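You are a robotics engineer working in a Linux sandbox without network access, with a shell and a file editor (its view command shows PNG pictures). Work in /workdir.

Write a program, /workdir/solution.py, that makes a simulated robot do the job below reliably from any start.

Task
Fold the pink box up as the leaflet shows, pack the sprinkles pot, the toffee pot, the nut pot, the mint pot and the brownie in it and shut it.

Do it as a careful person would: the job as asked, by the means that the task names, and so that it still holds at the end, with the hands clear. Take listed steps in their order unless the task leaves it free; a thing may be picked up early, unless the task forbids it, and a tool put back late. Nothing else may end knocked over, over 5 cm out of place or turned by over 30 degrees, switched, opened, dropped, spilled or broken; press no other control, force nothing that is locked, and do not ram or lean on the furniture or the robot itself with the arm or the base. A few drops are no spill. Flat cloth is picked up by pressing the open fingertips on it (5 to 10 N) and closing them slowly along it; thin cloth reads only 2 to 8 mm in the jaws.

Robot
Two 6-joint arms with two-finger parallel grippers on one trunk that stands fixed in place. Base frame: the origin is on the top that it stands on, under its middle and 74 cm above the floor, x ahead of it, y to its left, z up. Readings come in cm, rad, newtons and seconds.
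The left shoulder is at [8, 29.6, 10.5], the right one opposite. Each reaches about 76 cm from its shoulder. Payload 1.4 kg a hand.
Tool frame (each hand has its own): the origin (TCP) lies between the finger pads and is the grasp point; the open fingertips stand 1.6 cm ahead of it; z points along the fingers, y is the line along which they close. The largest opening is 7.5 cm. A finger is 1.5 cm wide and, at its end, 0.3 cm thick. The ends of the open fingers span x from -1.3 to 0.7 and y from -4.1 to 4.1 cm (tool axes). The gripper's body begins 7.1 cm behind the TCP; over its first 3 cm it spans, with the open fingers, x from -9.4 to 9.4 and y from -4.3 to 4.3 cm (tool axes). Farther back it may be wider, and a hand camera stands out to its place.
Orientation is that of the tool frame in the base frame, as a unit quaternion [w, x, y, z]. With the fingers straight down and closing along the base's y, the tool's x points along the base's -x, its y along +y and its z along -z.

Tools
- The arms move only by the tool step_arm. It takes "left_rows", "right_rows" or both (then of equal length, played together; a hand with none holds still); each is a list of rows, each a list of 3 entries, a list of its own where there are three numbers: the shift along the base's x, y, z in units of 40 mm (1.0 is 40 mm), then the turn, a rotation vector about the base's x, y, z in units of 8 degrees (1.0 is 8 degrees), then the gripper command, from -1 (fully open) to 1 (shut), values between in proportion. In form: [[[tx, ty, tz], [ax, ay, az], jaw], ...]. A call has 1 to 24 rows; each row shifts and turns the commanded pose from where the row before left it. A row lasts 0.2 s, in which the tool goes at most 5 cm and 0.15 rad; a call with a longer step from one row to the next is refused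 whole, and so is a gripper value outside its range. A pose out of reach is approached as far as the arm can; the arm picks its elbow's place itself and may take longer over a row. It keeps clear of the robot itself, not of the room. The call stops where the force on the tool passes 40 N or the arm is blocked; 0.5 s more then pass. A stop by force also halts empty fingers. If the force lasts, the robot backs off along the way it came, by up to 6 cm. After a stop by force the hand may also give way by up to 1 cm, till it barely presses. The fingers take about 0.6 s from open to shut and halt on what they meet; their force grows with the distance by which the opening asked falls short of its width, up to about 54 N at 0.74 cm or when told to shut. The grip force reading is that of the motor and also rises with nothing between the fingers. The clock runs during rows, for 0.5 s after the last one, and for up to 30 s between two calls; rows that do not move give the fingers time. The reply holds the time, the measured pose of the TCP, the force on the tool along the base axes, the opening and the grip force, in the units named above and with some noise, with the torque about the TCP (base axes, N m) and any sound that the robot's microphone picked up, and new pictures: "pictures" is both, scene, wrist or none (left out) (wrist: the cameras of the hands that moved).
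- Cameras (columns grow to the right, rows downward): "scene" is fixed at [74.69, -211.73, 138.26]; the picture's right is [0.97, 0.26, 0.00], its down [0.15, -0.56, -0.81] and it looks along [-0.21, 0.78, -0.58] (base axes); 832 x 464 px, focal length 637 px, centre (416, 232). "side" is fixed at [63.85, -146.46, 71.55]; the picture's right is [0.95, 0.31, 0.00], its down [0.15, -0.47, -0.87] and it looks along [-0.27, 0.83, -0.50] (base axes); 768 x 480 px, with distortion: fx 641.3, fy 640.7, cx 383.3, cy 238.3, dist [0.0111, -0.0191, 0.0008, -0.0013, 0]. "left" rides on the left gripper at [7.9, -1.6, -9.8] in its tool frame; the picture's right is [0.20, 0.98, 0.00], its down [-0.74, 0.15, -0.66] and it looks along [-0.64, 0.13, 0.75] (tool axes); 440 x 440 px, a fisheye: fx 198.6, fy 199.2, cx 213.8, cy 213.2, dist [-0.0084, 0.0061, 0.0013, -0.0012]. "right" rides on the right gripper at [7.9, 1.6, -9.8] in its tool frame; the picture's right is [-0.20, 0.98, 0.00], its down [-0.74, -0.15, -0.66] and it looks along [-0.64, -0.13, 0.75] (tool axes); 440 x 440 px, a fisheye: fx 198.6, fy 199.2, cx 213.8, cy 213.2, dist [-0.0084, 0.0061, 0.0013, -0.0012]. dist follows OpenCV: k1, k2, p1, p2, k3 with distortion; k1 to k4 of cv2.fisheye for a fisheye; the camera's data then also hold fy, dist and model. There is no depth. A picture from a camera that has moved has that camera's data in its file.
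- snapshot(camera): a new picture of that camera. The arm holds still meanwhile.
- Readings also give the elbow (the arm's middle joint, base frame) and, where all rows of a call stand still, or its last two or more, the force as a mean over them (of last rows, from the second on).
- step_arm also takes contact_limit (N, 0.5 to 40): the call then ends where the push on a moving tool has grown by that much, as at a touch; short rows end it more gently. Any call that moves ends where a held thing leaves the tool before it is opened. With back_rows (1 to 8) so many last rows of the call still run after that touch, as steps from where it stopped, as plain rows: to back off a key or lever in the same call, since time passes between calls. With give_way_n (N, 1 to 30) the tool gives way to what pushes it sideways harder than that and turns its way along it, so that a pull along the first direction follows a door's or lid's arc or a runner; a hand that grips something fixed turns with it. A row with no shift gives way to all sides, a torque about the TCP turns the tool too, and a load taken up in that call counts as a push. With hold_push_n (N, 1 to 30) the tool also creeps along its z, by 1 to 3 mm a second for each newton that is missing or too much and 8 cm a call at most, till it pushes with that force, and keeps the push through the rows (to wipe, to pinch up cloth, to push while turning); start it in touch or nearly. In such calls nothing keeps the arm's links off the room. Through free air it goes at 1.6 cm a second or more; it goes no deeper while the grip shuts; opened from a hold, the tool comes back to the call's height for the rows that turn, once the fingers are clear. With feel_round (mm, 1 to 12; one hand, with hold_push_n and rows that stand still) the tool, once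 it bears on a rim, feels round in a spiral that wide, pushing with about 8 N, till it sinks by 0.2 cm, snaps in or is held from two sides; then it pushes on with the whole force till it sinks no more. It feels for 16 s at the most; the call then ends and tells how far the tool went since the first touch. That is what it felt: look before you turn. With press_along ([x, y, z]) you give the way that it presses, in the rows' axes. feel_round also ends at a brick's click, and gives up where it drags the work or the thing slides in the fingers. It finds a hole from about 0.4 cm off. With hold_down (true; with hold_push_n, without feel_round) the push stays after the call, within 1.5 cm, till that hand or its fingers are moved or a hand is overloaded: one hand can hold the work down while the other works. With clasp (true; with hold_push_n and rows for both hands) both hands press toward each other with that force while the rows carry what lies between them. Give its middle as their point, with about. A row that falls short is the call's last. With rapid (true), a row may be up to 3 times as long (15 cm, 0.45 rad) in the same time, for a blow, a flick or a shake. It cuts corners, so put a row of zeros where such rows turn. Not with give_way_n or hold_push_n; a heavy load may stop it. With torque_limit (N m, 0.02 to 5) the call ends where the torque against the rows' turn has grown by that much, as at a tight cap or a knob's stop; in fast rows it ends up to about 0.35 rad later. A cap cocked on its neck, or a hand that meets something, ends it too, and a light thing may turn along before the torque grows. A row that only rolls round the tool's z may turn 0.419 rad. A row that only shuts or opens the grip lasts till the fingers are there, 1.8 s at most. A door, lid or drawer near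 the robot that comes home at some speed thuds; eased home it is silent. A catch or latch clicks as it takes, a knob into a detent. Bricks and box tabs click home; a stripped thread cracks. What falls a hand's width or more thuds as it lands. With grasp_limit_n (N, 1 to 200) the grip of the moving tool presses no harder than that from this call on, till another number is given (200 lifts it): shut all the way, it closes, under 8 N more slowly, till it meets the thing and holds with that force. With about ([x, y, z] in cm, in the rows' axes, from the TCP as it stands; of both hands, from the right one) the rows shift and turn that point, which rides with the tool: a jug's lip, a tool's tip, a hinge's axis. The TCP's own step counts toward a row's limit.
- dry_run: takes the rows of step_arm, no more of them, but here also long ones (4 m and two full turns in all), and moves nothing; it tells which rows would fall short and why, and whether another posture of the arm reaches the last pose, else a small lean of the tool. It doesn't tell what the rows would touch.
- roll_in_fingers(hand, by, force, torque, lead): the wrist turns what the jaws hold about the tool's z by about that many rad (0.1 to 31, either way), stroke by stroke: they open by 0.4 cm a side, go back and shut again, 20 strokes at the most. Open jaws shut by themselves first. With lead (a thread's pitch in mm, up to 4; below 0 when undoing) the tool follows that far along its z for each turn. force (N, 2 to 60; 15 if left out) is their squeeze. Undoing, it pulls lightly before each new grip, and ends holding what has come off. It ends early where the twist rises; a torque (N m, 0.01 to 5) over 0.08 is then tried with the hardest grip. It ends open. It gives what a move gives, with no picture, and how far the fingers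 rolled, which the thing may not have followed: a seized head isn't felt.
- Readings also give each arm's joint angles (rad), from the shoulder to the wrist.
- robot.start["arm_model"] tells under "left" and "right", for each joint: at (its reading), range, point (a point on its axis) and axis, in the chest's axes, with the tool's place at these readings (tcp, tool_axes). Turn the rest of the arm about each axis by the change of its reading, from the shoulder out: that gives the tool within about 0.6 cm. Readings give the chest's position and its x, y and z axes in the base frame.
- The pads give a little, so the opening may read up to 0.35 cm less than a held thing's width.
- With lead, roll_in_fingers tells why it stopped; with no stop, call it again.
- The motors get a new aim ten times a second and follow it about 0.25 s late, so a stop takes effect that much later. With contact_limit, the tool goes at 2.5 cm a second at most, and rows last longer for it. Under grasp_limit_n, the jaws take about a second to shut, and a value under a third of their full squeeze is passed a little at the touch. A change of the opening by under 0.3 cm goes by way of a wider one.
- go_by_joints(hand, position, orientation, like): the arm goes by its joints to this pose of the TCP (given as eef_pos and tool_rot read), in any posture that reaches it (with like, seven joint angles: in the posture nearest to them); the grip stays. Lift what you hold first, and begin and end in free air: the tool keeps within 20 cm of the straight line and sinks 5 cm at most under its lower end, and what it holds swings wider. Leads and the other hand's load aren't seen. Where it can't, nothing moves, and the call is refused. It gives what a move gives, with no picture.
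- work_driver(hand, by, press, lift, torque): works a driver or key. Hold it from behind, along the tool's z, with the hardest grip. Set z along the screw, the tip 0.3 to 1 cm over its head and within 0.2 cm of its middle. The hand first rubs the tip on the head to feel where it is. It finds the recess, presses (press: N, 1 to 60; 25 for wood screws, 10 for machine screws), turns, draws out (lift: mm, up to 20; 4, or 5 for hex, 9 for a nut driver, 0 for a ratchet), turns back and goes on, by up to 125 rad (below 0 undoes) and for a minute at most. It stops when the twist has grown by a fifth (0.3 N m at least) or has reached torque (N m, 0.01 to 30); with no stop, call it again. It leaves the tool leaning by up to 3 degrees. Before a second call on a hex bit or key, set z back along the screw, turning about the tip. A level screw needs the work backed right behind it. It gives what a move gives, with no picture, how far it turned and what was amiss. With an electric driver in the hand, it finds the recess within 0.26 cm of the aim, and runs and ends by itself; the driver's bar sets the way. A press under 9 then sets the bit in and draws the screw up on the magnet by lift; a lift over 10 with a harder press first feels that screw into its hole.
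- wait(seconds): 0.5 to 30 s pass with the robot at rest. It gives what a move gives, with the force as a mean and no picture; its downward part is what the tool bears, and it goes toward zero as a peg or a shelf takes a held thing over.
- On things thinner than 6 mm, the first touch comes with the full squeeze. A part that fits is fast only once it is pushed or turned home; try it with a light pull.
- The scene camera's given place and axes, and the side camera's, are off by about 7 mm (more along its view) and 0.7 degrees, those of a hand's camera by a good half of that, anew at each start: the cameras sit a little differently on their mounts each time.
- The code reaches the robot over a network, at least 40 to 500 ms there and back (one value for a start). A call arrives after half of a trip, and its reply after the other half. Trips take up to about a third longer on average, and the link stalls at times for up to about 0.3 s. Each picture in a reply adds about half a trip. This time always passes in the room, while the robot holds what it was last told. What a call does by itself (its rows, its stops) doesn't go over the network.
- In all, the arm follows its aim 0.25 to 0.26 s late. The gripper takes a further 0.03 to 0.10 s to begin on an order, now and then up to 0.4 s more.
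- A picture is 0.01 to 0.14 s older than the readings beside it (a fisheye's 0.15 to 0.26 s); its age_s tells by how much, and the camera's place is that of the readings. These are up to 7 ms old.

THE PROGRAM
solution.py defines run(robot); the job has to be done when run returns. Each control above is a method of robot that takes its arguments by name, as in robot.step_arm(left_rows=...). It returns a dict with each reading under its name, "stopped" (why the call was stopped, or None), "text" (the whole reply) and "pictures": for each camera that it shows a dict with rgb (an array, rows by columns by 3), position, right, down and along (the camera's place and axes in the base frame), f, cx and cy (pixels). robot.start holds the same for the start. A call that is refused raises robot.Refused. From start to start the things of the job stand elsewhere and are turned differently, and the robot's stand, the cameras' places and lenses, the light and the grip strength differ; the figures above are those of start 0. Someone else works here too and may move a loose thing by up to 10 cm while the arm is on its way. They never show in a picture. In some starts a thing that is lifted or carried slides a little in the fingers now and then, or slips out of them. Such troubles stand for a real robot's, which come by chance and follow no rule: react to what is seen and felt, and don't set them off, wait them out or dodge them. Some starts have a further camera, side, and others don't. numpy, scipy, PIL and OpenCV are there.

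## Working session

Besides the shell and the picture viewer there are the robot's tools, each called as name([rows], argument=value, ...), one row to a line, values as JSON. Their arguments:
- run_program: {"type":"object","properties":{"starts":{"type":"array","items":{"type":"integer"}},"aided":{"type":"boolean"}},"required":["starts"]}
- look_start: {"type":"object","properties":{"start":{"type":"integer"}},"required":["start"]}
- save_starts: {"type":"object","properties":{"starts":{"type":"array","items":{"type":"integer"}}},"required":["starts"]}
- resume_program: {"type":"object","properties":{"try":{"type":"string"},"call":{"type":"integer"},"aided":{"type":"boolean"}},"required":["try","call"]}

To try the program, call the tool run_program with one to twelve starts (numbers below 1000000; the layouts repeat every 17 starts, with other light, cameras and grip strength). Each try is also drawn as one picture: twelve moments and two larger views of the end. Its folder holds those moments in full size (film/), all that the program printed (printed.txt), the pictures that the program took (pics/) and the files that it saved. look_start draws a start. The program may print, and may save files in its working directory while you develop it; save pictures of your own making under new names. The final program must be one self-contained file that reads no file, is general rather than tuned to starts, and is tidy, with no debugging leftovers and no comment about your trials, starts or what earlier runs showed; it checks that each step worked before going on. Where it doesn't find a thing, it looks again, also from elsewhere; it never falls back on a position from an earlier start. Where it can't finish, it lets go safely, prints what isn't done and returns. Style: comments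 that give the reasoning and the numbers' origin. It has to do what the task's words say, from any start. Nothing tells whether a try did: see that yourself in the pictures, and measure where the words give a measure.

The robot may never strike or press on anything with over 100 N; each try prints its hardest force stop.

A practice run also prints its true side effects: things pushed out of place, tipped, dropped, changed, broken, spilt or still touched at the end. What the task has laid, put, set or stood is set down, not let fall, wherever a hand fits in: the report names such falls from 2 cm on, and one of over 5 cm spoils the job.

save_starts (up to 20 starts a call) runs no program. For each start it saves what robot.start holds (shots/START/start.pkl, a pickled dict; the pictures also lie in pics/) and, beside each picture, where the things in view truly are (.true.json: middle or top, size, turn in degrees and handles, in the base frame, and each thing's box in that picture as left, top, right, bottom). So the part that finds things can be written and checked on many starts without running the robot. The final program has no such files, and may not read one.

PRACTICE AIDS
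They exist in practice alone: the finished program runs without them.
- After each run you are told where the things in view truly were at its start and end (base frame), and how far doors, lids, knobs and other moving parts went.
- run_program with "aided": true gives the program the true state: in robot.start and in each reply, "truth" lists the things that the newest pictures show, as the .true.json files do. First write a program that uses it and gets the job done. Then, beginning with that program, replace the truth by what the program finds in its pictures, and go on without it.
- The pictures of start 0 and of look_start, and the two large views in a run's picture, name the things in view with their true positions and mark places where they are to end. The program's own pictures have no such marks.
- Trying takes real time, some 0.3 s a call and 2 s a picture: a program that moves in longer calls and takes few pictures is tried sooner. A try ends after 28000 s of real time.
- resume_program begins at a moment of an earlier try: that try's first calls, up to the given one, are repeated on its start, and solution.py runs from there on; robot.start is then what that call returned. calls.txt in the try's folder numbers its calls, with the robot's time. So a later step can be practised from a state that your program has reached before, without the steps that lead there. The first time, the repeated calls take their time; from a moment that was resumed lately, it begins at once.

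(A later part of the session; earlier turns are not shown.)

```bash
cd /workdir && cat src/30_fold.py
```

```text
# ---------------------------------------------------------------- looking at the box
def place(s, n, yaw):
    return table(s, n), rot(Z, yaw)


def between(a, b, n=6):
    turn = wrap(bearing(b[1][:, 0]) - bearing(a[1][:, 0]))
    return [(a[0] + (b[0] - a[0]) * t, rot(Z, turn * t) @ a[1]) for t in np.arange(1, n + 1) / n]


def upright(p, tilt=0.0, roll=0.0):
    """Fingers down and tilted outward, camera toward the shoulder."""
    return rot(np.cross(outward(p), Z), tilt) @ frame(-Z, -outward(p)) @ rot(Z, roll)


def glance(h, x, y, z, roll=0.0, over=8.0):
    """A picture with the fingers over this point of the box."""
    p = h.at(x, y, z); h.travel(*hover(p, upright(p, 0 if roll else 12, roll), 0), 7.5, over=over, grasp_limit_n=200)
    return h.view()


def look(h, y, z=11.0, moved=(1.0, 2.0), **unsure):
    """Look at the box from its left and from its right: one view alone leaves a wall's angle open."""
    p, R = h.pose(); first = math.copysign(70, joints(p, R)[0][5])
    return h.study([glance(h, 0, y, z, roll) for roll in (first, -first)], moved, **unsure)


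def room(h, poses, enough=0.3):
    """How far these poses keep the joints from their stops (rad), and the hand from the table, the leaflet and the other arm (10 cm count as 1)."""
    least = min(enough, *[min(margin(p, R), (p[2] + (BODY @ R[2]).min() - 0.7) / 5, (h.off_leaflet(p + HULL @ R.T).min() - 1) / 10) for p, R, *_ in poses])
    return least if least < 0 else min(least, *[(h.off_other(p, R) - 1.5) / 10 for p, R, *_ in poses[::max(1, len(poses) // 5)]])


def best(h, plans):
    """Of several lists of poses, the index of the one that leaves the most room; of equal ones, the first."""
    return int(np.argmax([room(h, plan) - 0.002 * i for i, plan in enumerate(plans)]))


# ---------------------------------------------------------------- side walls
REACH = 1.7
WALLS = place(48, -8, 66)


def pinch_ear(h, side):
    """One finger holds the side wall down, the other takes the ear's end and tilts it up."""
    name = 'earF' + 'LR'[side > 0]; angle = h.angles[name]; top = 44 - angle
    o, u = h.at(side * 10.8, -8.8, 0), h.dir(-Y); axis = np.cross(u, Z)
    def pose(cam, pitch, at, z, lean, gap, press=0.0):
        R = rot(axis, lean) @ rot(-u * np.sign(cam @ axis), pitch) @ frame(-Z, cam)
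        tip = o + at * u + Z * (z + 0.45 * abs(R[2, 0]) + max(0, 0.3 * math.sin(math.radians(lean))))
        return loaded(tip + gap / 2 * rot(axis, lean) @ u - REACH * R[:, 2], R, -press * Z, tip)
    ways = [(h.dir(c * X), pitch) for pitch in (0, 8, -8, 16, -16) for c in (-side, side)]
    way = ways[best(h, [[pose(*w, -1, 4, -3, 7.4), pose(*w, -1, 0, top, 6)] for w in ways])]
    p, R = pose(*way, -1, 1.3 + 5 * math.sin(math.radians(angle)), -3, 7.45)
    h.travel(p + 1.5 * Z, R, 7.45, over=7); h.settle(p, R)
    h.go(*pose(*way, -1, 0, -3, 7.45), speed=0.5, trimmed=True)
    h.go(*pose(*way, -1.2, 0, -3, 1 + 5.92 * math.cos(math.radians(angle))), 0, rest=2, grasp_limit_n=11, trimmed=True)
    gap = min(h.opening, 7)
    h.move([(*pose(*way, -1 + 0.6 * t, 0.35, top * t, gap - 0.8 * t, 12), 0) for t in (0.2, 0.4, 0.6, 0.8, 1)], turn=8, trimmed=True)
    p, R = h.pose(); h.go(p - 0.5 * R[:, 2] + 0.3 * Z, R, 7.5, grasp_limit_n=200)
    h.go(p - 3 * R[:, 2] + 3 * Z)
    h.study([glance(h, side * 6, -9, 9, over=6)], **{name: (20, 5, 35)})
    return h.angles[name]


def lift_side(h, side, to=None):
    """Clamp the raised ear across its two edges: it is a lever for the side wall, and a handle for the blank."""
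    wall, ear = 'side' + 'LR'[side > 0], 'earF' + 'LR'[side > 0]; to = to or h.box()
    p = (side * 11.33, -8.8 - 3.5 * math.cos(math.radians(h.angles[ear])), 2.2)
    grips = [rot(-X, pitch) @ frame(-Z, Y) for pitch in (8, 14, 2, 20)]
    R = grips[best(h, [[h.on(wall, p, R), h.on(wall, p, R, to, **{wall: 62})] for R in grips])]
    q, Q = h.on(wall, p, R)
    h.travel(q + 3 * Z, Q, 6.5, over=7); h.settle(q + 0.4 * Z, Q, within=0.2)
    h.go(q, Q, trimmed=True); h.go(None, None, 0, rest=2, grasp_limit_n=40, trimmed=True)
    if np.linalg.norm(to[0] - h.box()[0]) > 0.1:
        h.move([(*h.on(wall, p, R, b), 0) for b in between(h.box(), to)], speed=1.5, turn=4, trimmed=True); h.put(to)
    h.move([(*h.on(wall, p, R, **{wall: a}), 0) for a in (10, 20, 30, 40, 50, 62, 50, 40, 30)], turn=6, trimmed=True)
    h.go(None, None, 6.5, grasp_limit_n=200, trimmed=True)
    q, Q = h.pose(); h.go(q - 5 * Q[:, 2])
    look(h, -4, 9, **{wall: (26, 10), ear: (h.angles[ear],)})


WIDTH = {'side': 5.15, 'wing': 4.35, 'flap': 4.2}


def astride(name, along, pitch, cam, wall, hand, gap, depth=2.1):
    """A pose on the flat parent panel: the jaws lie astride this panel's free edge, turned about its crease by `hand`,
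    and the outer pad's tip touches the panel, which is turned by `wall`, so deep below that edge."""
    at, axis = axis_of(name); out = np.cross(Z, axis)
    R = rot(axis, hand) @ frame(rot(Z, pitch) @ -out, cam * axis)
    tip = at + along * axis + rot(axis, wall) @ ((WIDTH[name[:4]] - depth) * out - CARD / 2 * Z)
    return tip + rot(axis, hand) @ Z * gap / 2 - REACH * R[:, 2], R


# The hand's lean and gap while the outer finger goes over the crease to the one that presses on the card.
FLATTEN = ((10, 6.8), (20, 6.1), (30, 5.4), (32, 4.7), (32, 4.0), (32, 3.2), (29, 2.4), (21, 1.9), (10, 1.5))


def flatten(h, name, spots):
    """Fold an upright panel flat on its parent: one finger holds that down, just beyond the panel's sweep."""
    at, axis = axis_of(name); out = np.cross(Z, axis); width = WIDTH[name[:4]]; c, B = h.box()
    anchor = min(width + 0.4, 7.0 - width * math.cos(math.radians(h.angles[name])))
    def pose(along, pitch, cam, lean, gap, z=0.0, press=0.0):
        R = rot(axis, lean) @ rot(out, pitch) @ frame(-Z, cam * axis)
        tip = at + along * axis - anchor * out + Z * (CARD / 2 + z + 0.45 * abs(R[2, 0]) + 0.3 * math.sin(math.radians(lean)))
        p = tip + gap / 2 * rot(axis, lean) @ out - REACH * R[:, 2]
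        return (*loaded(c + B @ p, B @ R, -press * B @ (Z + 0.1 * out), c + B @ tip), gap)
    grips = [(np.array([*spot, 0]) @ axis, pitch, cam) for spot in spots for pitch in (0, 10, -10, 20, -20) for cam in (1, -1)]
    grip = grips[best(h, [[pose(*g, 0, 7.5, 6)] + [pose(*g, *w) for w in FLATTEN] for g in grips])]
    h.travel(*pose(*grip, 0, 7.5, 5.5), over=7, grasp_limit_n=25); h.settle(*pose(*grip, 0, 7.5, 0.8), within=0.2, speed=2)
    h.go(*pose(*grip, 0, 7.5, 0, 16), rest=1, trimmed=True)
    for w in FLATTEN:
        h.go(*pose(*grip, *w, 0, 20), turn=8, trimmed=True)
    PEEK(h)
    h.move([pose(*grip, *w, 0, 16) for w in FLATTEN[-2::-1]] + [pose(*grip, 0, 7.5, 0, 8), pose(*grip, 0, 7.5, 6)], turn=8, trimmed=True)


def fold_side(h, side):
    """Clamp the half-raised side wall and fold it flat on the base, since it springs back by about 75 degrees."""
    wall, ear = 'side' + 'LR'[side > 0], 'earF' + 'LR'[side > 0]
    up = [(a, a, CARD) for a in np.linspace(45, 153, 11)]
    def pose(grip, *where, **more): return h.on('base', *astride(wall, *grip, *where, **more))
    grips = [(side * 3.2, side * pitch, -side) for pitch in (15, 22, 30, 38)]
    grip = grips[best(h, [[pose(g, *w) for w in up] for g in grips])]
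    # The lower finger goes in just under the wall's edge.
    q, Q = pose(grip, 45, 45, CARD); normal = h.dir(-side, 0, 1) / math.sqrt(2); gap = 4.0
    edge = h.on(wall, (side * 13.8, 0, 0), Q)[0]
    start = q + normal * ((edge - q) @ normal - 0.5 + gap / 2) + 0.4 * Q[:, 2]
    h.travel(start - 4 * Q[:, 2], Q, gap, over=7); h.settle(start - 3 * Q[:, 2], Q, within=0.2)
    h.go(start, Q, speed=1.5, trimmed=True)
    h.move([(start + (q - start) / 2, Q, 2.0), (q, Q, 0)], speed=0.5, rest=2, grasp_limit_n=40, trimmed=True)
    h.move([(*pose(grip, *w), 0) for w in up + up[-2:3:-1]], turn=6, trimmed=True)
    h.go(None, None, 3, grasp_limit_n=200, trimmed=True)
    q, Q = h.pose(); h.go(q - 5 * Q[:, 2])
    look(h, -2, **{wall: (80, 50, 25), ear: (-2, 15), 'earB' + ear[-1]: (-2,)})


def tipped(box, hinge, degrees):
    """The box's pose when it is turned about the crease at this y, which stays on the table."""
    c, B = box; at = c + B @ [0, hinge, 0]; H = rot(B[:, 0], degrees)
    return at + H @ (c - at), H @ B


def carry(h, *stations, spots=(0, -5, 5), depth=2.6):
    """Hold the box by a side wall and take it through these poses, each a list of small steps."""
    plans = []
    for side in (-1, 1):
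        wall = 'side' + 'LR'[side > 0]
        for y in spots:
            for pitch in (10, 25, 18, -5, -20):
                for cam in (Y, -Y):
                    p, R = (side * (13.8 + REACH - depth), y, CARD / 2), frame(rot(Z, side * pitch) @ (-side * X), cam)
                    plans.append([h.on(wall, p, R, b) for b in [h.box()] + sum(stations, [])])
    (q, Q), *way = plans[best(h, plans)]
    h.travel(q - (depth + 1) * Q[:, 2], Q, 3.5, grasp_limit_n=200); h.go(q, Q, speed=1.5)
    h.go(None, None, 0, rest=2, grasp_limit_n=200)
    for steps in stations:
        h.move([(*w, 0) for w in way[:len(steps)]], speed=1.5, turn=4, rest=1); way = way[len(steps):]
    h.put(stations[-1][-1])
    h.go(None, None, 3)
    q, Q = h.pose(); h.go(q - (depth + 2.4) * Q[:, 2])


# ---------------------------------------------------------------- the second hand
def call_helper(g, h, x, y):
    """Bring the other hand over this point of the box, and let it see the box for itself."""
    h.draw_in(-50); g.hear(h); g.draw_in(bearing(g.at(-x, y, 0) - SHOULDER))
    views = [g.view()]
    for back, z in ((8, 13), (2, 9)):
        p = g.at(-x, y, z); p -= back * outward(p)
        g.travel(*hover(p, upright(p, 20), 0), over=7); views.append(g.view())
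    g.learn_mount(views); g.study(views, (0, 0))


def hold_down(g, h, x, y, force=14, tilt=36, roll=0):
    """The other hand presses on this point of the card, so that the box stays where it is."""
    call_helper(g, h, x, y)
    tip = g.at(-x, y, CARD)
    R = upright(tip, tilt, roll); p = tip - min(FINGERS[:4] @ R.T, key=lambda q: q[2])
    g.move([(p + 6.5 * Z, R, 0), (p + 2.5 * Z, R, 0)], speed=2, grasp_limit_n=200); g.note_lag()
    g.go(p, R, speed=0.7, trimmed=True); g.go(*loaded(p, R, -force * Z, tip), speed=0.7, turn=2, rest=2, trimmed=True)


def let_go(g):
    p, R = g.pose(); g.go(p + 0.5 * Z, R, speed=1.0, turn=3); g.go(p + 7 * Z, R); g.draw_in()


# ---------------------------------------------------------------- ears
EARS = place(54, -1, 45)
# The edges of the shut fingers in tool axes, from the tip 5 cm up, as the hand's camera shows them.
FINGERS = np.array([(x, side * (0.3 + 0.2 * d), 1.6 - d) for d in np.arange(0, 5.1, 0.25)
                    for x in (-0.7 - 0.65 * d, 0.7 + 0.08 * d) for side in (-1, 1)])


def touch(point, push, R, depth):
    """The TCP's place when the shut fingers, reaching so far below this point of an upright card's
    top edge, touch it from behind; and the slope of the side that touches."""
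    rim = (FINGERS - TIP * Z) @ R.T
    near = (rim[rim[:, 2] < depth] @ push).max()
    return point - depth * Z - near * push - TIP * R[:, 2], (near - (rim[:4] @ push).max()) / depth


def fold_ear(h, side, end, peak):
    """Push the ear round with the shut fingers, far past square."""
    ear = 'ear' + 'FB'[end > 0] + 'LR'[side > 0]; start = h.angles[ear]
    def path(tilt, roll, swing):
        way, slopes = [], []
        for a in (start - 16, *np.linspace(start, peak, 12)):
            point, A = h.on(ear, (side * 13.5, end * 13.1, 0), np.eye(3), **{ear: a})
            R = upright(point, tilt, roll + side * end * swing * (a - peak / 2))
            p, slope = touch(point, unit(A[:, 2] * [1, 1, 0]), R, 2.4)
            way.append((p, R)); slopes.append(slope)
        return room(h, [(way[0][0] + 3.5 * Z, way[0][1])] + way, 0.2) - 0.2 * np.mean(slopes[4:]) - 0.0005 * abs(tilt), way
    _, way = max((path(tilt, roll, swing) for tilt in (-10, 0, 10, 20, 30) for roll in (-80, -40, 0, 40, 80) for swing in (-0.4, 0, 0.4)), key=lambda w: w[0])
    p, R = way[0]
    h.travel(p + 3.5 * Z, R, 0, grasp_limit_n=200)
    h.move([(*q, 0) for q in way], speed=1.5, rest=1); PEEK(h); h.trim(*way[-1], speed=1); PEEK(h)
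    h.move([(*q, 0) for q in way[-2:5:-1]] + [(*hover(*way[6], 7), 0)], speed=2)
    look(h, end * 2 - 4, **{ear: (0.55 * peak, 30, 0), 'side' + ear[-1]: (h.angles['side' + ear[-1]],)})


# ---------------------------------------------------------------- the front wall
FRONT = place(33, 0, 43)


def across(h, y, z, gap, lean, push=(0.0, 0.0)):
    """Jaws along the box, with the tip of the leading pad at this place and pushing so hard (y, z)."""
    R = h.box()[1] @ rot(X, lean) @ rot(-Y, 22) @ frame(-Z, -X); tip = h.at(0.3, y, z + 0.17)
    ahead = h.dir(rot(X, lean) @ Y)
    return (*loaded(tip - gap / 2 * ahead - REACH * R[:, 2], R, h.dir(0, *push), tip), gap)


def on_front(panel, y, z, front, top=0.0, inner=0.0):
    """Where this point of the flat blank's middle line gets to, and the normal of the panel's outside."""
    Rs, ts = placements(dict(front=front, top=top, inner=inner)); k = NAMES.index(panel)
    return Rs[k] @ [0, y, z] + ts[k], -Rs[k][:, 2]


def square_side(h, side, y=-6.0):
    """Push a side wall upright and let it come back slowly: the crease's friction then keeps it as steep as it can rest."""
    wall = 'side' + 'LR'[side > 0]
    def path(tilt, roll):
        way, slopes = [], []
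        for a in np.linspace(52, 104, 7):
            point, _ = h.on(wall, (side * 13.8, y, 0), np.eye(3), **{wall: a}); R = upright(point, tilt, roll)
            p, slope = touch(point, h.dir(-side * X), R, 1.4)
            way.append((p, R, 0)); slopes.append(slope)
        return room(h, [(way[0][0] + 3.5 * Z, way[0][1])] + way, 0.2) - 0.2 * np.mean(slopes) - 0.0005 * abs(tilt), way
    _, way = max((path(tilt, roll) for tilt in (-30, -20, -10, 0, 10, 20) for roll in range(-100, 101, 20)), key=lambda w: w[0])
    p, R, _ = way[0]
    h.travel(p + 3.5 * Z, R, 0, grasp_limit_n=200)
    h.move(way, speed=1.5, rest=1); PEEK(h)
    h.move(way[-2:1:-1], speed=0.2); PEEK(h)
    h.withdraw(0, 5)


class SideHold:
    """The other hand holds its near side wall and presses it on the table; its readings tell if the box slides."""
    def __init__(s, g, y=3.5):
        s.g, s.y, s.p = g, y, (-(13.8 + REACH - 2.8), y, CARD / 2)
        grips = [frame(rot(Z, -pitch) @ X, cam) for pitch in (20, 25, 30, 35) for cam in (Y, -Y)]
        s.R = grips[best(g, [[g.on('sideL', s.p, R), g.on('sideL', s.p, R, sideL=90)] for R in grips])]
        q, Q = g.on('sideL', s.p, s.R)
        g.travel(q - 4 * Q[:, 2], Q, 4.0, grasp_limit_n=200); g.go(q, Q, speed=1.5); g.note_lag()
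        g.go(q, Q, 0, rest=2, trimmed=True); s.stand(g.angles['sideL'])

    def stand(s, degrees, force=24):
        g = s.g; way = [g.on('sideL', s.p, s.R, sideL=a) for a in np.linspace(g.angles['sideL'], degrees, 4)[1:]]
        g.move([(*loaded(*w, -force * Z, g.at(-8.65, s.y, 0)), 0) for w in way], speed=1.0, turn=4, rest=1, trimmed=True)
        g.expect(2, sideL=degrees)

    def crease(s, h):
        """The point of the wall's crease under the jaws, and the crease's bearing, as the first hand sees them."""
        s.g.read(h.reply); p, R = s.g.pose(); R = R @ s.R.T
        return MIRROR @ (p + R @ [-8.65 - s.p[0], 0, 0]), bearing(MIRROR @ R[:, 1])

    def tie(s, h): s.tied = h.box(), s.crease(h)

    def follow(s, h):
        ((c, B), (p0, a0)), (p, a) = s.tied, s.crease(h); H = rot(Z, a - a0)
        h.put((p + H @ (c - p0), H @ B)); print('      follow', B.T @ (h.box()[0] - c), round(a - a0, 1))


def roll_front(h, hold):
    """Push the front wall up against the side that the other hand holds, press the inner wall over the ears, and squeeze the two together."""
    gap = 4.1
    def under(front, lean, gap, more=0.0):
        edge, _ = on_front('inner', -19.8, 0, front); ahead, down = rot(X, lean) @ Y, rot(X, lean) @ -Z
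        depth = min(1.5, (edge[2] - 0.55 - gap * ahead[2]) / -down[2])
        tip = edge + depth * down - (0.3 + 0.2 * depth) * ahead + more * Y
        return across(h, tip[1], tip[2], gap, lean)
    def on_inner(bend):
        top = min(0.85 * bend, 85)
        return on_front('inner', np.interp(bend, (40, 90, 180), (-18.3, -18.7, -18.4)), 0, 90.5, top, bend - top)[0]
    def over(ahead, down):
        lean = max(3, 18 - ahead / 5)
        return across(h, on_inner(ahead)[1] - 0.3 * np.clip((100 - ahead) / 20, 0, 1), on_inner(down)[2], gap if ahead < 60 else 5.2, lean)
    def bent():
        p, R = h.pose(); c, B = h.box(); tip = B.T @ (p + REACH * R[:, 2] - c) + (h.opening / 2 + 0.3) * Y
        return math.degrees(math.atan2(tip[1] + 9.15, tip[2] - 5.5))
    def step(pose): h.track([pose], most=36); hold.follow(h)
    def bend_to(goal):
        for _ in range(14):
            bend = max(0, bent()); print('      bend', round(bend)); PEEK(h)
            if bend > goal: return
            step(over(bend + 18, bend + np.interp(bend, (30, 80), (4, 14))))
        raise Stopped('the inner wall does not go over')
    hold.tie(h); start = h.angles['front']; p, R, _ = under(start, 24, 0, -1.5)
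    h.travel(p + 0.3 * Z, R, 0, over=9)
    for front, lean, opening in ((start, 24, 0), (start / 2 + 23, 23, 0), (46, 22, 0), (58, 20, gap), (72, 20, gap)): step(under(front, lean, opening))
    PEEK(h); hold.stand(95); h.read(hold.g.reply); hold.follow(h); PEEK(h)
    step(under(82, 20, gap)); step(over(0, 0)); bend_to(84)
    # The fold has pushed the free side's ear into the tray, where it would wedge the wall. Rocking lets it slide back.
    for _ in range(3):
        bias = h.bias; h.press([over(72, 72)], speed=0.6); h.bias = bias; h.press([over(96, 96)], speed=0.6)
    bend_to(97)
    g = hold.g; p, R = g.pose(); g.go(p, R, speed=1, turn=3); g.go(None, None, 2.5); PEEK(h)
    for bend in (112, 126, 140):
        tip = on_inner(bend); h.track([across(h, tip[1], tip[2], tip[1] + 9.45, 0)], most=38, grasp_limit_n=40); PEEK(h)
    for _ in range(3):
        for z in (2.0, 1.5): h.track([across(h, -6.7, z, 2.7, 0)], most=38, grasp_limit_n=200)
        # The tabs ride over the base to their slots and lift the fold as they do, so the hand must not bear down.
        p, R = h.pose(); h.go(p, R, rest=1); h.press([(None, None, 0)], rest=4); PEEK(h)
        if h.opening < 1.25: break
    else: raise Stopped('the tabs do not reach their slots')
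    # The jaws have drawn the wall's middle, at y = -8.81, between them.
    p, R = h.pose(); c, B = h.box(); h.put((c + B[:, 1] * ((p - c) @ B[:, 1] + 8.81), B))
    h.go(None, None, 4); h.withdraw(0, 6); PEEK(h)


def seat_tabs(h):
    """Press on the fold's inner crease till both tabs are heard to click into their slots."""
    for y, force in ((-8.5, 24), (-8.3, 28), (-8.7, 28), (-8.1, 30), (-8.5, 32), (-8.9, 30)):
        if h.clicks >= 2: break
        h.settle(*across(h, y, 6.2, 0, 0), within=0.1, speed=1.5); h.go(*across(h, y, 5.3, 0, 0), speed=0.5, trimmed=True)
        h.press([across(h, y, 5.45, 0, 0, (0, -force))], speed=0.5, turn=2, rest=2); PEEK(h)
        h.go(*across(h, y, 5.6, 0, 0), speed=0.5, turn=2, trimmed=True); h.withdraw(0, 2)
    return h.clicks >= 2
```

```bash
cd /workdir && cat src/25_find.py src/26_start.py src/27_things.py src/35_pick.py
```

```text
# ---------------------------------------------------------------- finding the blank
def pink_mask(view):
    """+1 on the card, -1 elsewhere, 0 where the hand hides the view. log(R B / G^2) is 0.35 on the card and -0.1 on wood, whatever the light."""
    return (np.where(view.rose > 0.12, 1, -1) * view.open).astype(np.float32)


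def ground(centre, half, step, z=0.0):
    """A square grid of points at this height."""
    a = np.arange(-half, half + 1e-6, step)
    return np.stack(np.broadcast_arrays(centre[0] + a[:, None], centre[1] + a[None], z), -1)


def pink_middle(view):
    """The middle of the largest pink patch round the robot; the leaflet's drawings are far smaller than the blank."""
    P = ground((10, 0), 70, 1.0)
    n, _, stats, middles = cv2.connectedComponentsWithStats((sample(pink_mask(view), view.project(P)) > 0).astype(np.uint8))
    if n < 2 or stats[1:, 4].max() < 200: return None
    col, row = middles[1 + np.argmax(stats[1:, 4])]
    return P[round(row), round(col)]


def pink_places(views, angles, box, cm, degrees):
    """The places round this one where the card's faces cover the most pink, the best first."""
    xy = ground((0, 8), 28, 2.0)[..., :2].reshape(-1, 2); k = panel_at(xy); xy, k = xy[k >= 0], k[k >= 0]
    Rs, ts = placements(angles); faces = np.einsum('nij,nj->ni', Rs[k][:, :, :2], xy) + ts[k]
    middle = faces.mean(0) * [1, 1, 0]; shifts = ground(box[0] + box[1] @ middle, cm, 1.5).reshape(-1, 3)
    masks, found = [pink_mask(v) for v in views], []
    for turn in np.arange(-degrees, degrees, 5.0):
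        B = rot(Z, turn) @ box[1]; P = shifts[:, None] + (faces - middle) @ B.T
        score = sum((sample(m, v.project(P)) * ((P - v.p) @ v.R[:, 2] > 0)).sum(1) for v, m in zip(views, masks))
        found.append((score.max(), turn, (shifts[score.argmax()] - B @ middle, B)))
    found.sort(key=lambda f: -f[0]); kept = []
    for f in found:
        if all(abs(wrap(f[1] - other[1])) > 12 for other in kept): kept.append(f)
    return [f[2] for f in kept[:3]]


def overhead(h, radius, toward, z, tilt=0.0, lean=0.0, roll=0.0):
    """A picture with the TCP so far from the shoulder at this bearing."""
    out = heading(toward); p = SHOULDER * [1, 1, 0] + radius * out + z * Z
    h.travel(*hover(p, rot(out, lean) @ upright(p, tilt, roll), 4.5), 7.5, over=4.5, grasp_limit_n=200)
    return h.view()


# Radius, bearing from the blank's front, height, tilt, lean and roll: each joint stands differently in some of them.
ROUND = ((26, 0, 14, 8, 0, 0), (29, 0, 18, 25, 0, 0), (34, 0, 8, 20, 0, 0), (27, 15, 7, 10, -25, 0), (29, 0, 8, 5, 0, 70),
         (28, -20, 7, 25, 25, 0), (29, 0, 7, 10, 0, -60), (21, 0, 6, -10, 0, 0))

def find_blank(robot):
    """Find the blank in the scene camera's picture, then in the hand's; it is also the pattern that the arm is calibrated on."""
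    scene = robot.start['pictures']['scene']; middle = pink_middle(View(scene))
    h = Hand(robot, 'right' if middle[1] < 0 else 'left'); far = View(h.picture(scene))
    h.other = Hand(robot, 'left' if h.name == 'right' else 'right'); h.other.other = h
    h.put(pink_places([far], {}, (h.M @ middle - 8 * Y, np.eye(3)), 12, 180)[0])
    toward = float(np.clip(bearing(h.at(0, -6, 0) - SHOULDER), -45, 15))
    views = [overhead(h, r, toward + b, *rest) for r, b, *rest in ROUND[:2]]
    h.learn_mount(views)
    for v in views: h.place(v)
    h.put(pink_places(views + [far], {}, h.box(), 9, 180)[0]); h.study(views, (1, 0))
    for r, b, *rest in ROUND[2:]:
        views.append(overhead(h, r, toward + b, *rest)); h.study(views[-1:], (0, 0))
    h.learn_mount(views)
    # On the scale from blue to yellow the card is as grey as paper, so it tells the picture's colour cast.
    h.grey = np.median(np.concatenate([v.yellow[pink_mask(v) > 0] for v in views]))
    return h

# ---------------------------------------------------------------- finding the things to pack
HEIGHT, SIZE = {'pot': 2.7, 'brownie': 2.4}, {'pot': 4.6, 'brownie': 5.0}


class Thing:
    def __init__(s, kind, p, turn=0.0, score=0.0):
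        s.kind, s.p, s.turn, s.score = kind, p * [1, 1, 0], turn, score

    def __repr__(s): return f'{s.kind}({.707*(s.p[0]-s.p[1]):.1f},{.707*(s.p[0]+s.p[1]):.1f},{s.turn:.0f}|{s.score:.2f})'


def outline(kind):
    """Points on the rim of a thing's white part, with their normals: a pot's round lid, or the 4.7 x 1.7 cm band on the brownie."""
    if kind == 'pot':
        normals = np.array([heading(a) for a in range(0, 360, 20)])
        return 2.3 * normals, normals
    rim = [((u, 0.85 * k, 0), k * Y) for u in (-1.8, -0.6, 0.6, 1.8) for k in (-1, 1)]
    rim += [((2.35 * k, v, 0), k * X) for v in (-0.3, 0.3) for k in (-1, 1)]
    return np.array([r[0] for r in rim]), np.array([r[1] for r in rim])


def likeness(h, views, kind, centre, half, step, turns, blur):
    """For each turn, and each place of a grid: how much of that rim is whiter within than without (1: all of it)."""
    pad = int(4.5 / step); P = ground(centre, half + pad * step, step, HEIGHT[kind]); n = len(P) - 2 * pad
    total, weight = np.zeros((2, len(turns), n, n), np.float32); rim, normals = outline(kind)
    def shifted(points): return [np.s_[i:i + n, j:j + n] for i, j, _ in pad + np.round(points / step).astype(int)]
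    def square(cm): return np.ones((int(cm / 2 / step) * 2 + 1,) * 2)
    for v in views:
        uv, d = v.project(P), P - v.p
        # A view counts by its pixels per cm, and no more from 5 on.
        sharp = np.clip(v.f[0] * -d[..., 2] / np.sum(d * d, -1) / 5, 0, 1) ** 2
        seen = (sample(v.open, uv) * sharp * (d @ v.R[:, 2] > 0)).astype(np.float32)
        r, g, b = np.moveaxis(np.log(sample(cv2.GaussianBlur(v.rgb.astype(np.float32), (0, 0), 0.6), uv) + 8), 2, 0)
        # Wood is poor in blue, and the card's pink is taken off. Closing over 0.7 cm wipes out the print.
        pink = np.maximum(r + b - 2 * g - 0.12, 0)
        white, red = [cv2.morphologyEx(a, cv2.MORPH_CLOSE, square(0.7)) for a in (b - 2 * pink, r)]
        # Unlike the leaflet's drawings, a thing has mostly wood or card round it, and the brownie has dark sides.
        wood = ((r + g - 2 * b > h.grey + 0.15) | (pink > 0.05)).astype(np.float32)
        likely = np.minimum(1, sum(wood[a] for a in shifted(4.3 * outline('pot')[1])) / 9)
        if kind == 'brownie': likely *= np.clip(red - cv2.erode(np.where(seen > 0, red, 9), square(7)), 0, 1)[pad:-pad, pad:-pad]
        for k, turn in enumerate(turns):
            for pair in zip(rim - blur * normals, rim + blur * normals):
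                a, b = shifted(pair @ rot(Z, turn).T); w = np.minimum(seen[a], seen[b])
                total[k] += w * likely * np.tanh((white[a] - white[b]) / 0.2); weight[k] += w
    P = P[pad:-pad, pad:-pad]
    off_the_feet = np.min([np.hypot(P[..., 0] - x, P[..., 1] - y) for x, y in ((0, 0), (6, 30), (6, -30))], 0) > 9
    return total / (weight + 0.04 * len(rim)) * off_the_feet * (h.off_leaflet(P * [1, 1, 0]) > 1.5), P


def spot(h, views, centre, half, most, least=0.72):
    """The things within so many cm of a place, the likeliest first; most: how many of each kind there may be."""
    turns = {'pot': np.array([0]), 'brownie': np.arange(0, 180, 15)}; most = dict(most); found = []
    maps = {kind: likeness(h, views, kind, centre, half, 0.3, turns[kind], 0.5) for kind in most}
    while any(most.values()):
        kind = max((k for k in most if most[k]), key=lambda k: maps[k][0].max()); score, P = maps[kind]
        if score.max() < least: break
        k, i, j = np.unravel_index(score.argmax(), score.shape)
        near = turns[kind][k] + np.arange(-12, 13, 4 if kind == 'brownie' else 30)
        fine, Q = likeness(h, views, kind, P[i, j], 0.7, 0.07, near, 0.25); w = np.maximum(fine - fine.max() + 0.03, 0)
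        found.append(Thing(kind, np.einsum('kij,ijc->c', w, Q) / w.sum(), w.sum((1, 2)) @ near / w.sum(), score.max())); most[kind] -= 1
        for other, _ in maps.values(): other[:, np.linalg.norm(P - P[i, j], axis=-1) < 4] = 0
    return found


def find_leaflet(h, views):
    """Lay the leaflet's foot and the lower part of its ends where paper borders on wood. It is 42 cm wide."""
    def on_board(along, up): return along, 0.5 * up, up
    us, ends = np.linspace(-20, 20, 15), [(k, z) for k in (-1, 1) for z in (1, 2, 3, 4, 5)]
    within = [on_board(u, z) for u in us for z in (0.5, 1.2)] + [on_board(20.2 * k, z) for k, z in ends]
    without = [(u, -d, 0) for u in us for d in (0.5, 1.5)] + [on_board(21.6 * k, z) for k, z in ends]
    paper = [(np.where((v.yellow < h.grey + 0.18) & (v.rose < 0.12), 1, -1) * v.open).astype(np.float32) for v in views]
    foot, axes, _ = h.leaflet; sign = np.repeat([1, -1], len(within)); found = []
    feet = foot + np.array([(a, b, 0) for a in np.arange(-14, 14, 0.7) for b in np.arange(-2, 14, 0.7)]) @ axes.T
    for turn in range(-12, 13, 2):
        P = feet[:, None] + np.array(within + without) @ (rot(Z, turn) @ axes).T
        score = sum((sample(m, v.project(P)) * ((P - v.p) @ v.R[:, 2] > 0)) @ sign for v, m in zip(views, paper))
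        found.append((score.max(), feet[score.argmax()], rot(Z, turn) @ axes))
    score, foot, axes = max(found, key=lambda f: f[0]); print('   leaflet', round(score), foot @ table(1, 0), foot @ table(0, 1), bearing(axes[:, 0]))
    if score > len(within): h.leaflet = foot, axes, 21.3


def bare(h, views, p, things):
    """Whether some view shows wood all over the room that a thing and the open jaws take here."""
    P = ground(p, 4.5, 0.5).reshape(-1, 3); P = P[np.linalg.norm(P - p, axis=1) < 4.6]; wood = np.zeros(len(P), bool)
    for v in views:
        uv = v.project(P); seen = (sample(v.open, uv) > 0.99) & ((P - v.p) @ v.R[:, 2] > 0)
        wood |= seen & ((sample(v.yellow, uv) > h.grey + 0.18) | (sample(v.rose, uv) > 0.15))
    for t in things: wood |= np.linalg.norm(P - t.p, axis=1) < 6
    return wood.all()

# ---------------------------------------------------------------- moving the things
KIT = {'pot': 4, 'brownie': 1}
# Radius, bearing, height and tilt of the views that cover the table.
SURVEY = ((42, -40, 14, 28), (44, -20, 14, 30), (36, -2, 14, 26), (27, 30, 14, 20), (31, 70, 14, 24))
# The box sweeps neither of these two patches, right and left of the leaflet.
PARKING = [table(*q) for q in ((66.5, 16), (71.5, 11.7), (73, 18), (78.5, 7.5), (78.5, 14), (82, 2), (9, 20), (15.5, 19), (2.5, 19))]
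SQUEEZE = {'pot': 12, 'brownie': 8}


def aside(p):
    s, n = p @ table(1, 0), p @ table(0, 1)
    return np.linalg.norm((p - SHOULDER)[:2]) < 62.5 and (s < 17 and n > 17.5 or s > 65.5 and n > 11 or s > 77.5 and n > 1.2)


def survey(h):
    views = [overhead(h, *q) for q in SURVEY]
    if h.leaflet[2] > 25: find_leaflet(h, views)
    things = spot(h, views, (35, -30), 56, KIT); print('   survey', things)
    return things, views


def jaws(camera, pitch):
    """Fingers down and the camera toward this bearing; then the tips swung away from it."""
    return rot(np.cross(Z, heading(camera)), pitch) @ frame(-Z, heading(camera))


def holding(thing, R, floor=0.0):
    """The TCP's place when the pads, 1.1 cm from their tips, lie just under the thing's top."""
    return thing.p + Z * (floor + HEIGHT[thing.kind] - 0.65) - 0.5 * R[:, 2]


def off_thing(P, thing):
    """How far points are from a thing, beside it or over it."""
    d = (P - thing.p) @ rot(Z, thing.turn)
    beside = np.hypot(d[:, 0], d[:, 1]) if thing.kind == 'pot' else np.abs(d[:, :2]).max(1)
    return np.maximum(beside - SIZE[thing.kind] / 2, d[:, 2] - HEIGHT[thing.kind] - CARD)


def best_jaws(h, thing, pitch, gap, obstacles, floor=0.0):
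    """The way to stand the jaws round a thing that leaves the most room (1: enough), and that room."""
    home = bearing(SHOULDER - thing.p)
    rolls = range(-100, 101, 10) if thing.kind == 'pot' else wrap(thing.turn - home, 90) + np.array([-90, 0, 90])
    points = np.vstack([FINGERS + np.sign(FINGERS * Y) * gap / 2, BODY])
    def room(roll):
        R = jaws(home + roll, pitch); p = holding(thing, R, floor); P = p + points @ R.T
        free = min([h.off_leaflet(P).min() / 3, h.off_other(p, R) / 4, (p + BODY @ R.T)[:, 2].min()] + [off(P).min() for off in obstacles])
        return min(1, free / 0.8, margin(p, R) / 0.1) - 0.001 * abs(roll) - 0.004 * abs(pitch - 15), R
    return max(map(room, rolls), key=lambda r: r[0])


def refind(h, thing, things):
    """Look at a thing from close by; someone may have moved it, or its neighbours. Returns whether it is in the picture."""
    found = spot(h, [h.view()], thing.p, 13, KIT); left = list(things); print('   refind', thing, found)
    def apart(pair): return np.linalg.norm(pair[0].p - pair[1].p) + 5 * (pair[0].kind != pair[1].kind)
    while found and left:
        old, new = min(((a, b) for a in left for b in found), key=apart)
        if apart((old, new)) > 16: break
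        old.__dict__.update(new.__dict__); left.remove(old); found.remove(new)
    return thing not in left


def move_thing(h, thing, things, choose, floor=0.0, over=4.8, walls=()):
    """Pick a thing up and set it down at the place (and turn, or None) that choose gives. Returns whether that worked."""
    obstacles = [lambda P, o=o: off_thing(P, o) for o in things if o is not thing]
    def plan():
        goal, turn = choose(); there = Thing('pot' if turn is None else thing.kind, goal, turn or 0.0)
        ways = [(best_jaws(h, thing, pitch, wide, obstacles), best_jaws(h, there, pitch, SIZE[thing.kind] + 1, obstacles + list(walls), floor))
                for pitch in range(0, 55, 5)]
        (a, R), (b, Q) = max(ways, key=lambda w: min(w[0][0], w[1][0]) + 0.1 * (w[0][0] + w[1][0])); print('   room', round(a, 2), round(b, 2))
        return R, Q, goal
    for _ in range(4):
        wide, was = SIZE[thing.kind] + 2.2, thing.p
        R = plan()[0]; h.travel(*hover(holding(thing, R), R, 4.0), 7.5, over=over, grasp_limit_n=200)
        if not refind(h, thing, things): return False
        if np.linalg.norm(thing.p - was) < 1.5: break
    R, Q, goal = plan(); p = holding(thing, R)
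    h.settle(*hover(p, R, 3.0), wide, within=0.2); h.go(p, R, speed=1.2, trimmed=True)
    h.go(None, None, 0, rest=2, grasp_limit_n=SQUEEZE[thing.kind], trimmed=True)
    if abs(h.opening - SIZE[thing.kind]) > 0.9:
        h.go(None, None, 7.5, grasp_limit_n=200); h.withdraw(0, 4)
        return False
    # Where something has got under it, it goes back to where it stood.
    for place, Q in ((goal, Q), (thing.p, R)):
        thing.p, thing.turn, R = place, thing.turn + bearing(Q[:, 0]) - bearing(R[:, 0]), Q; p = holding(thing, Q, floor if place is goal else 0)
        h.travel(*hover(p, Q, over), over=over); h.settle(*hover(p, Q, over), within=0.2)
        h.go(p + 0.1 * Z, Q, speed=1.2, rest=1, trimmed=True)
        if h.pose()[0][2] < p[2] + 0.8: break
    h.go(None, None, SIZE[thing.kind] + 1, rest=1, grasp_limit_n=200, trimmed=True); h.go(*hover(p, Q, over), speed=2, trimmed=True)
    return thing.p is goal


def park(h):
    """Clear the table where the box is going to be worked."""
    things, views = survey(h)
    spots = [p for p in PARKING if h.off_leaflet(p) > 5.5 and bare(h, views, p, things)]; print('   spots', [(round(p @ table(1, 0)), round(p @ table(0, 1))) for p in spots])
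    def nearest_spot():
        free = [p for p in spots if all(np.linalg.norm(p - o.p) > 6.2 for o in things if o is not thing)]
        if not free: raise GiveUp('there is no room to set the things aside')
        return min(free, key=lambda p: np.linalg.norm(p - thing.p)), None
    for _ in range(10):
        todo = sorted((t for t in things if not aside(t.p)), key=lambda t: np.linalg.norm(t.p - SHOULDER))
        if not todo: return things
        thing = todo[0]
        if not move_thing(h, thing, things, nearest_spot): things, _ = survey(h)
    raise GiveUp('the things cannot be set aside')
```

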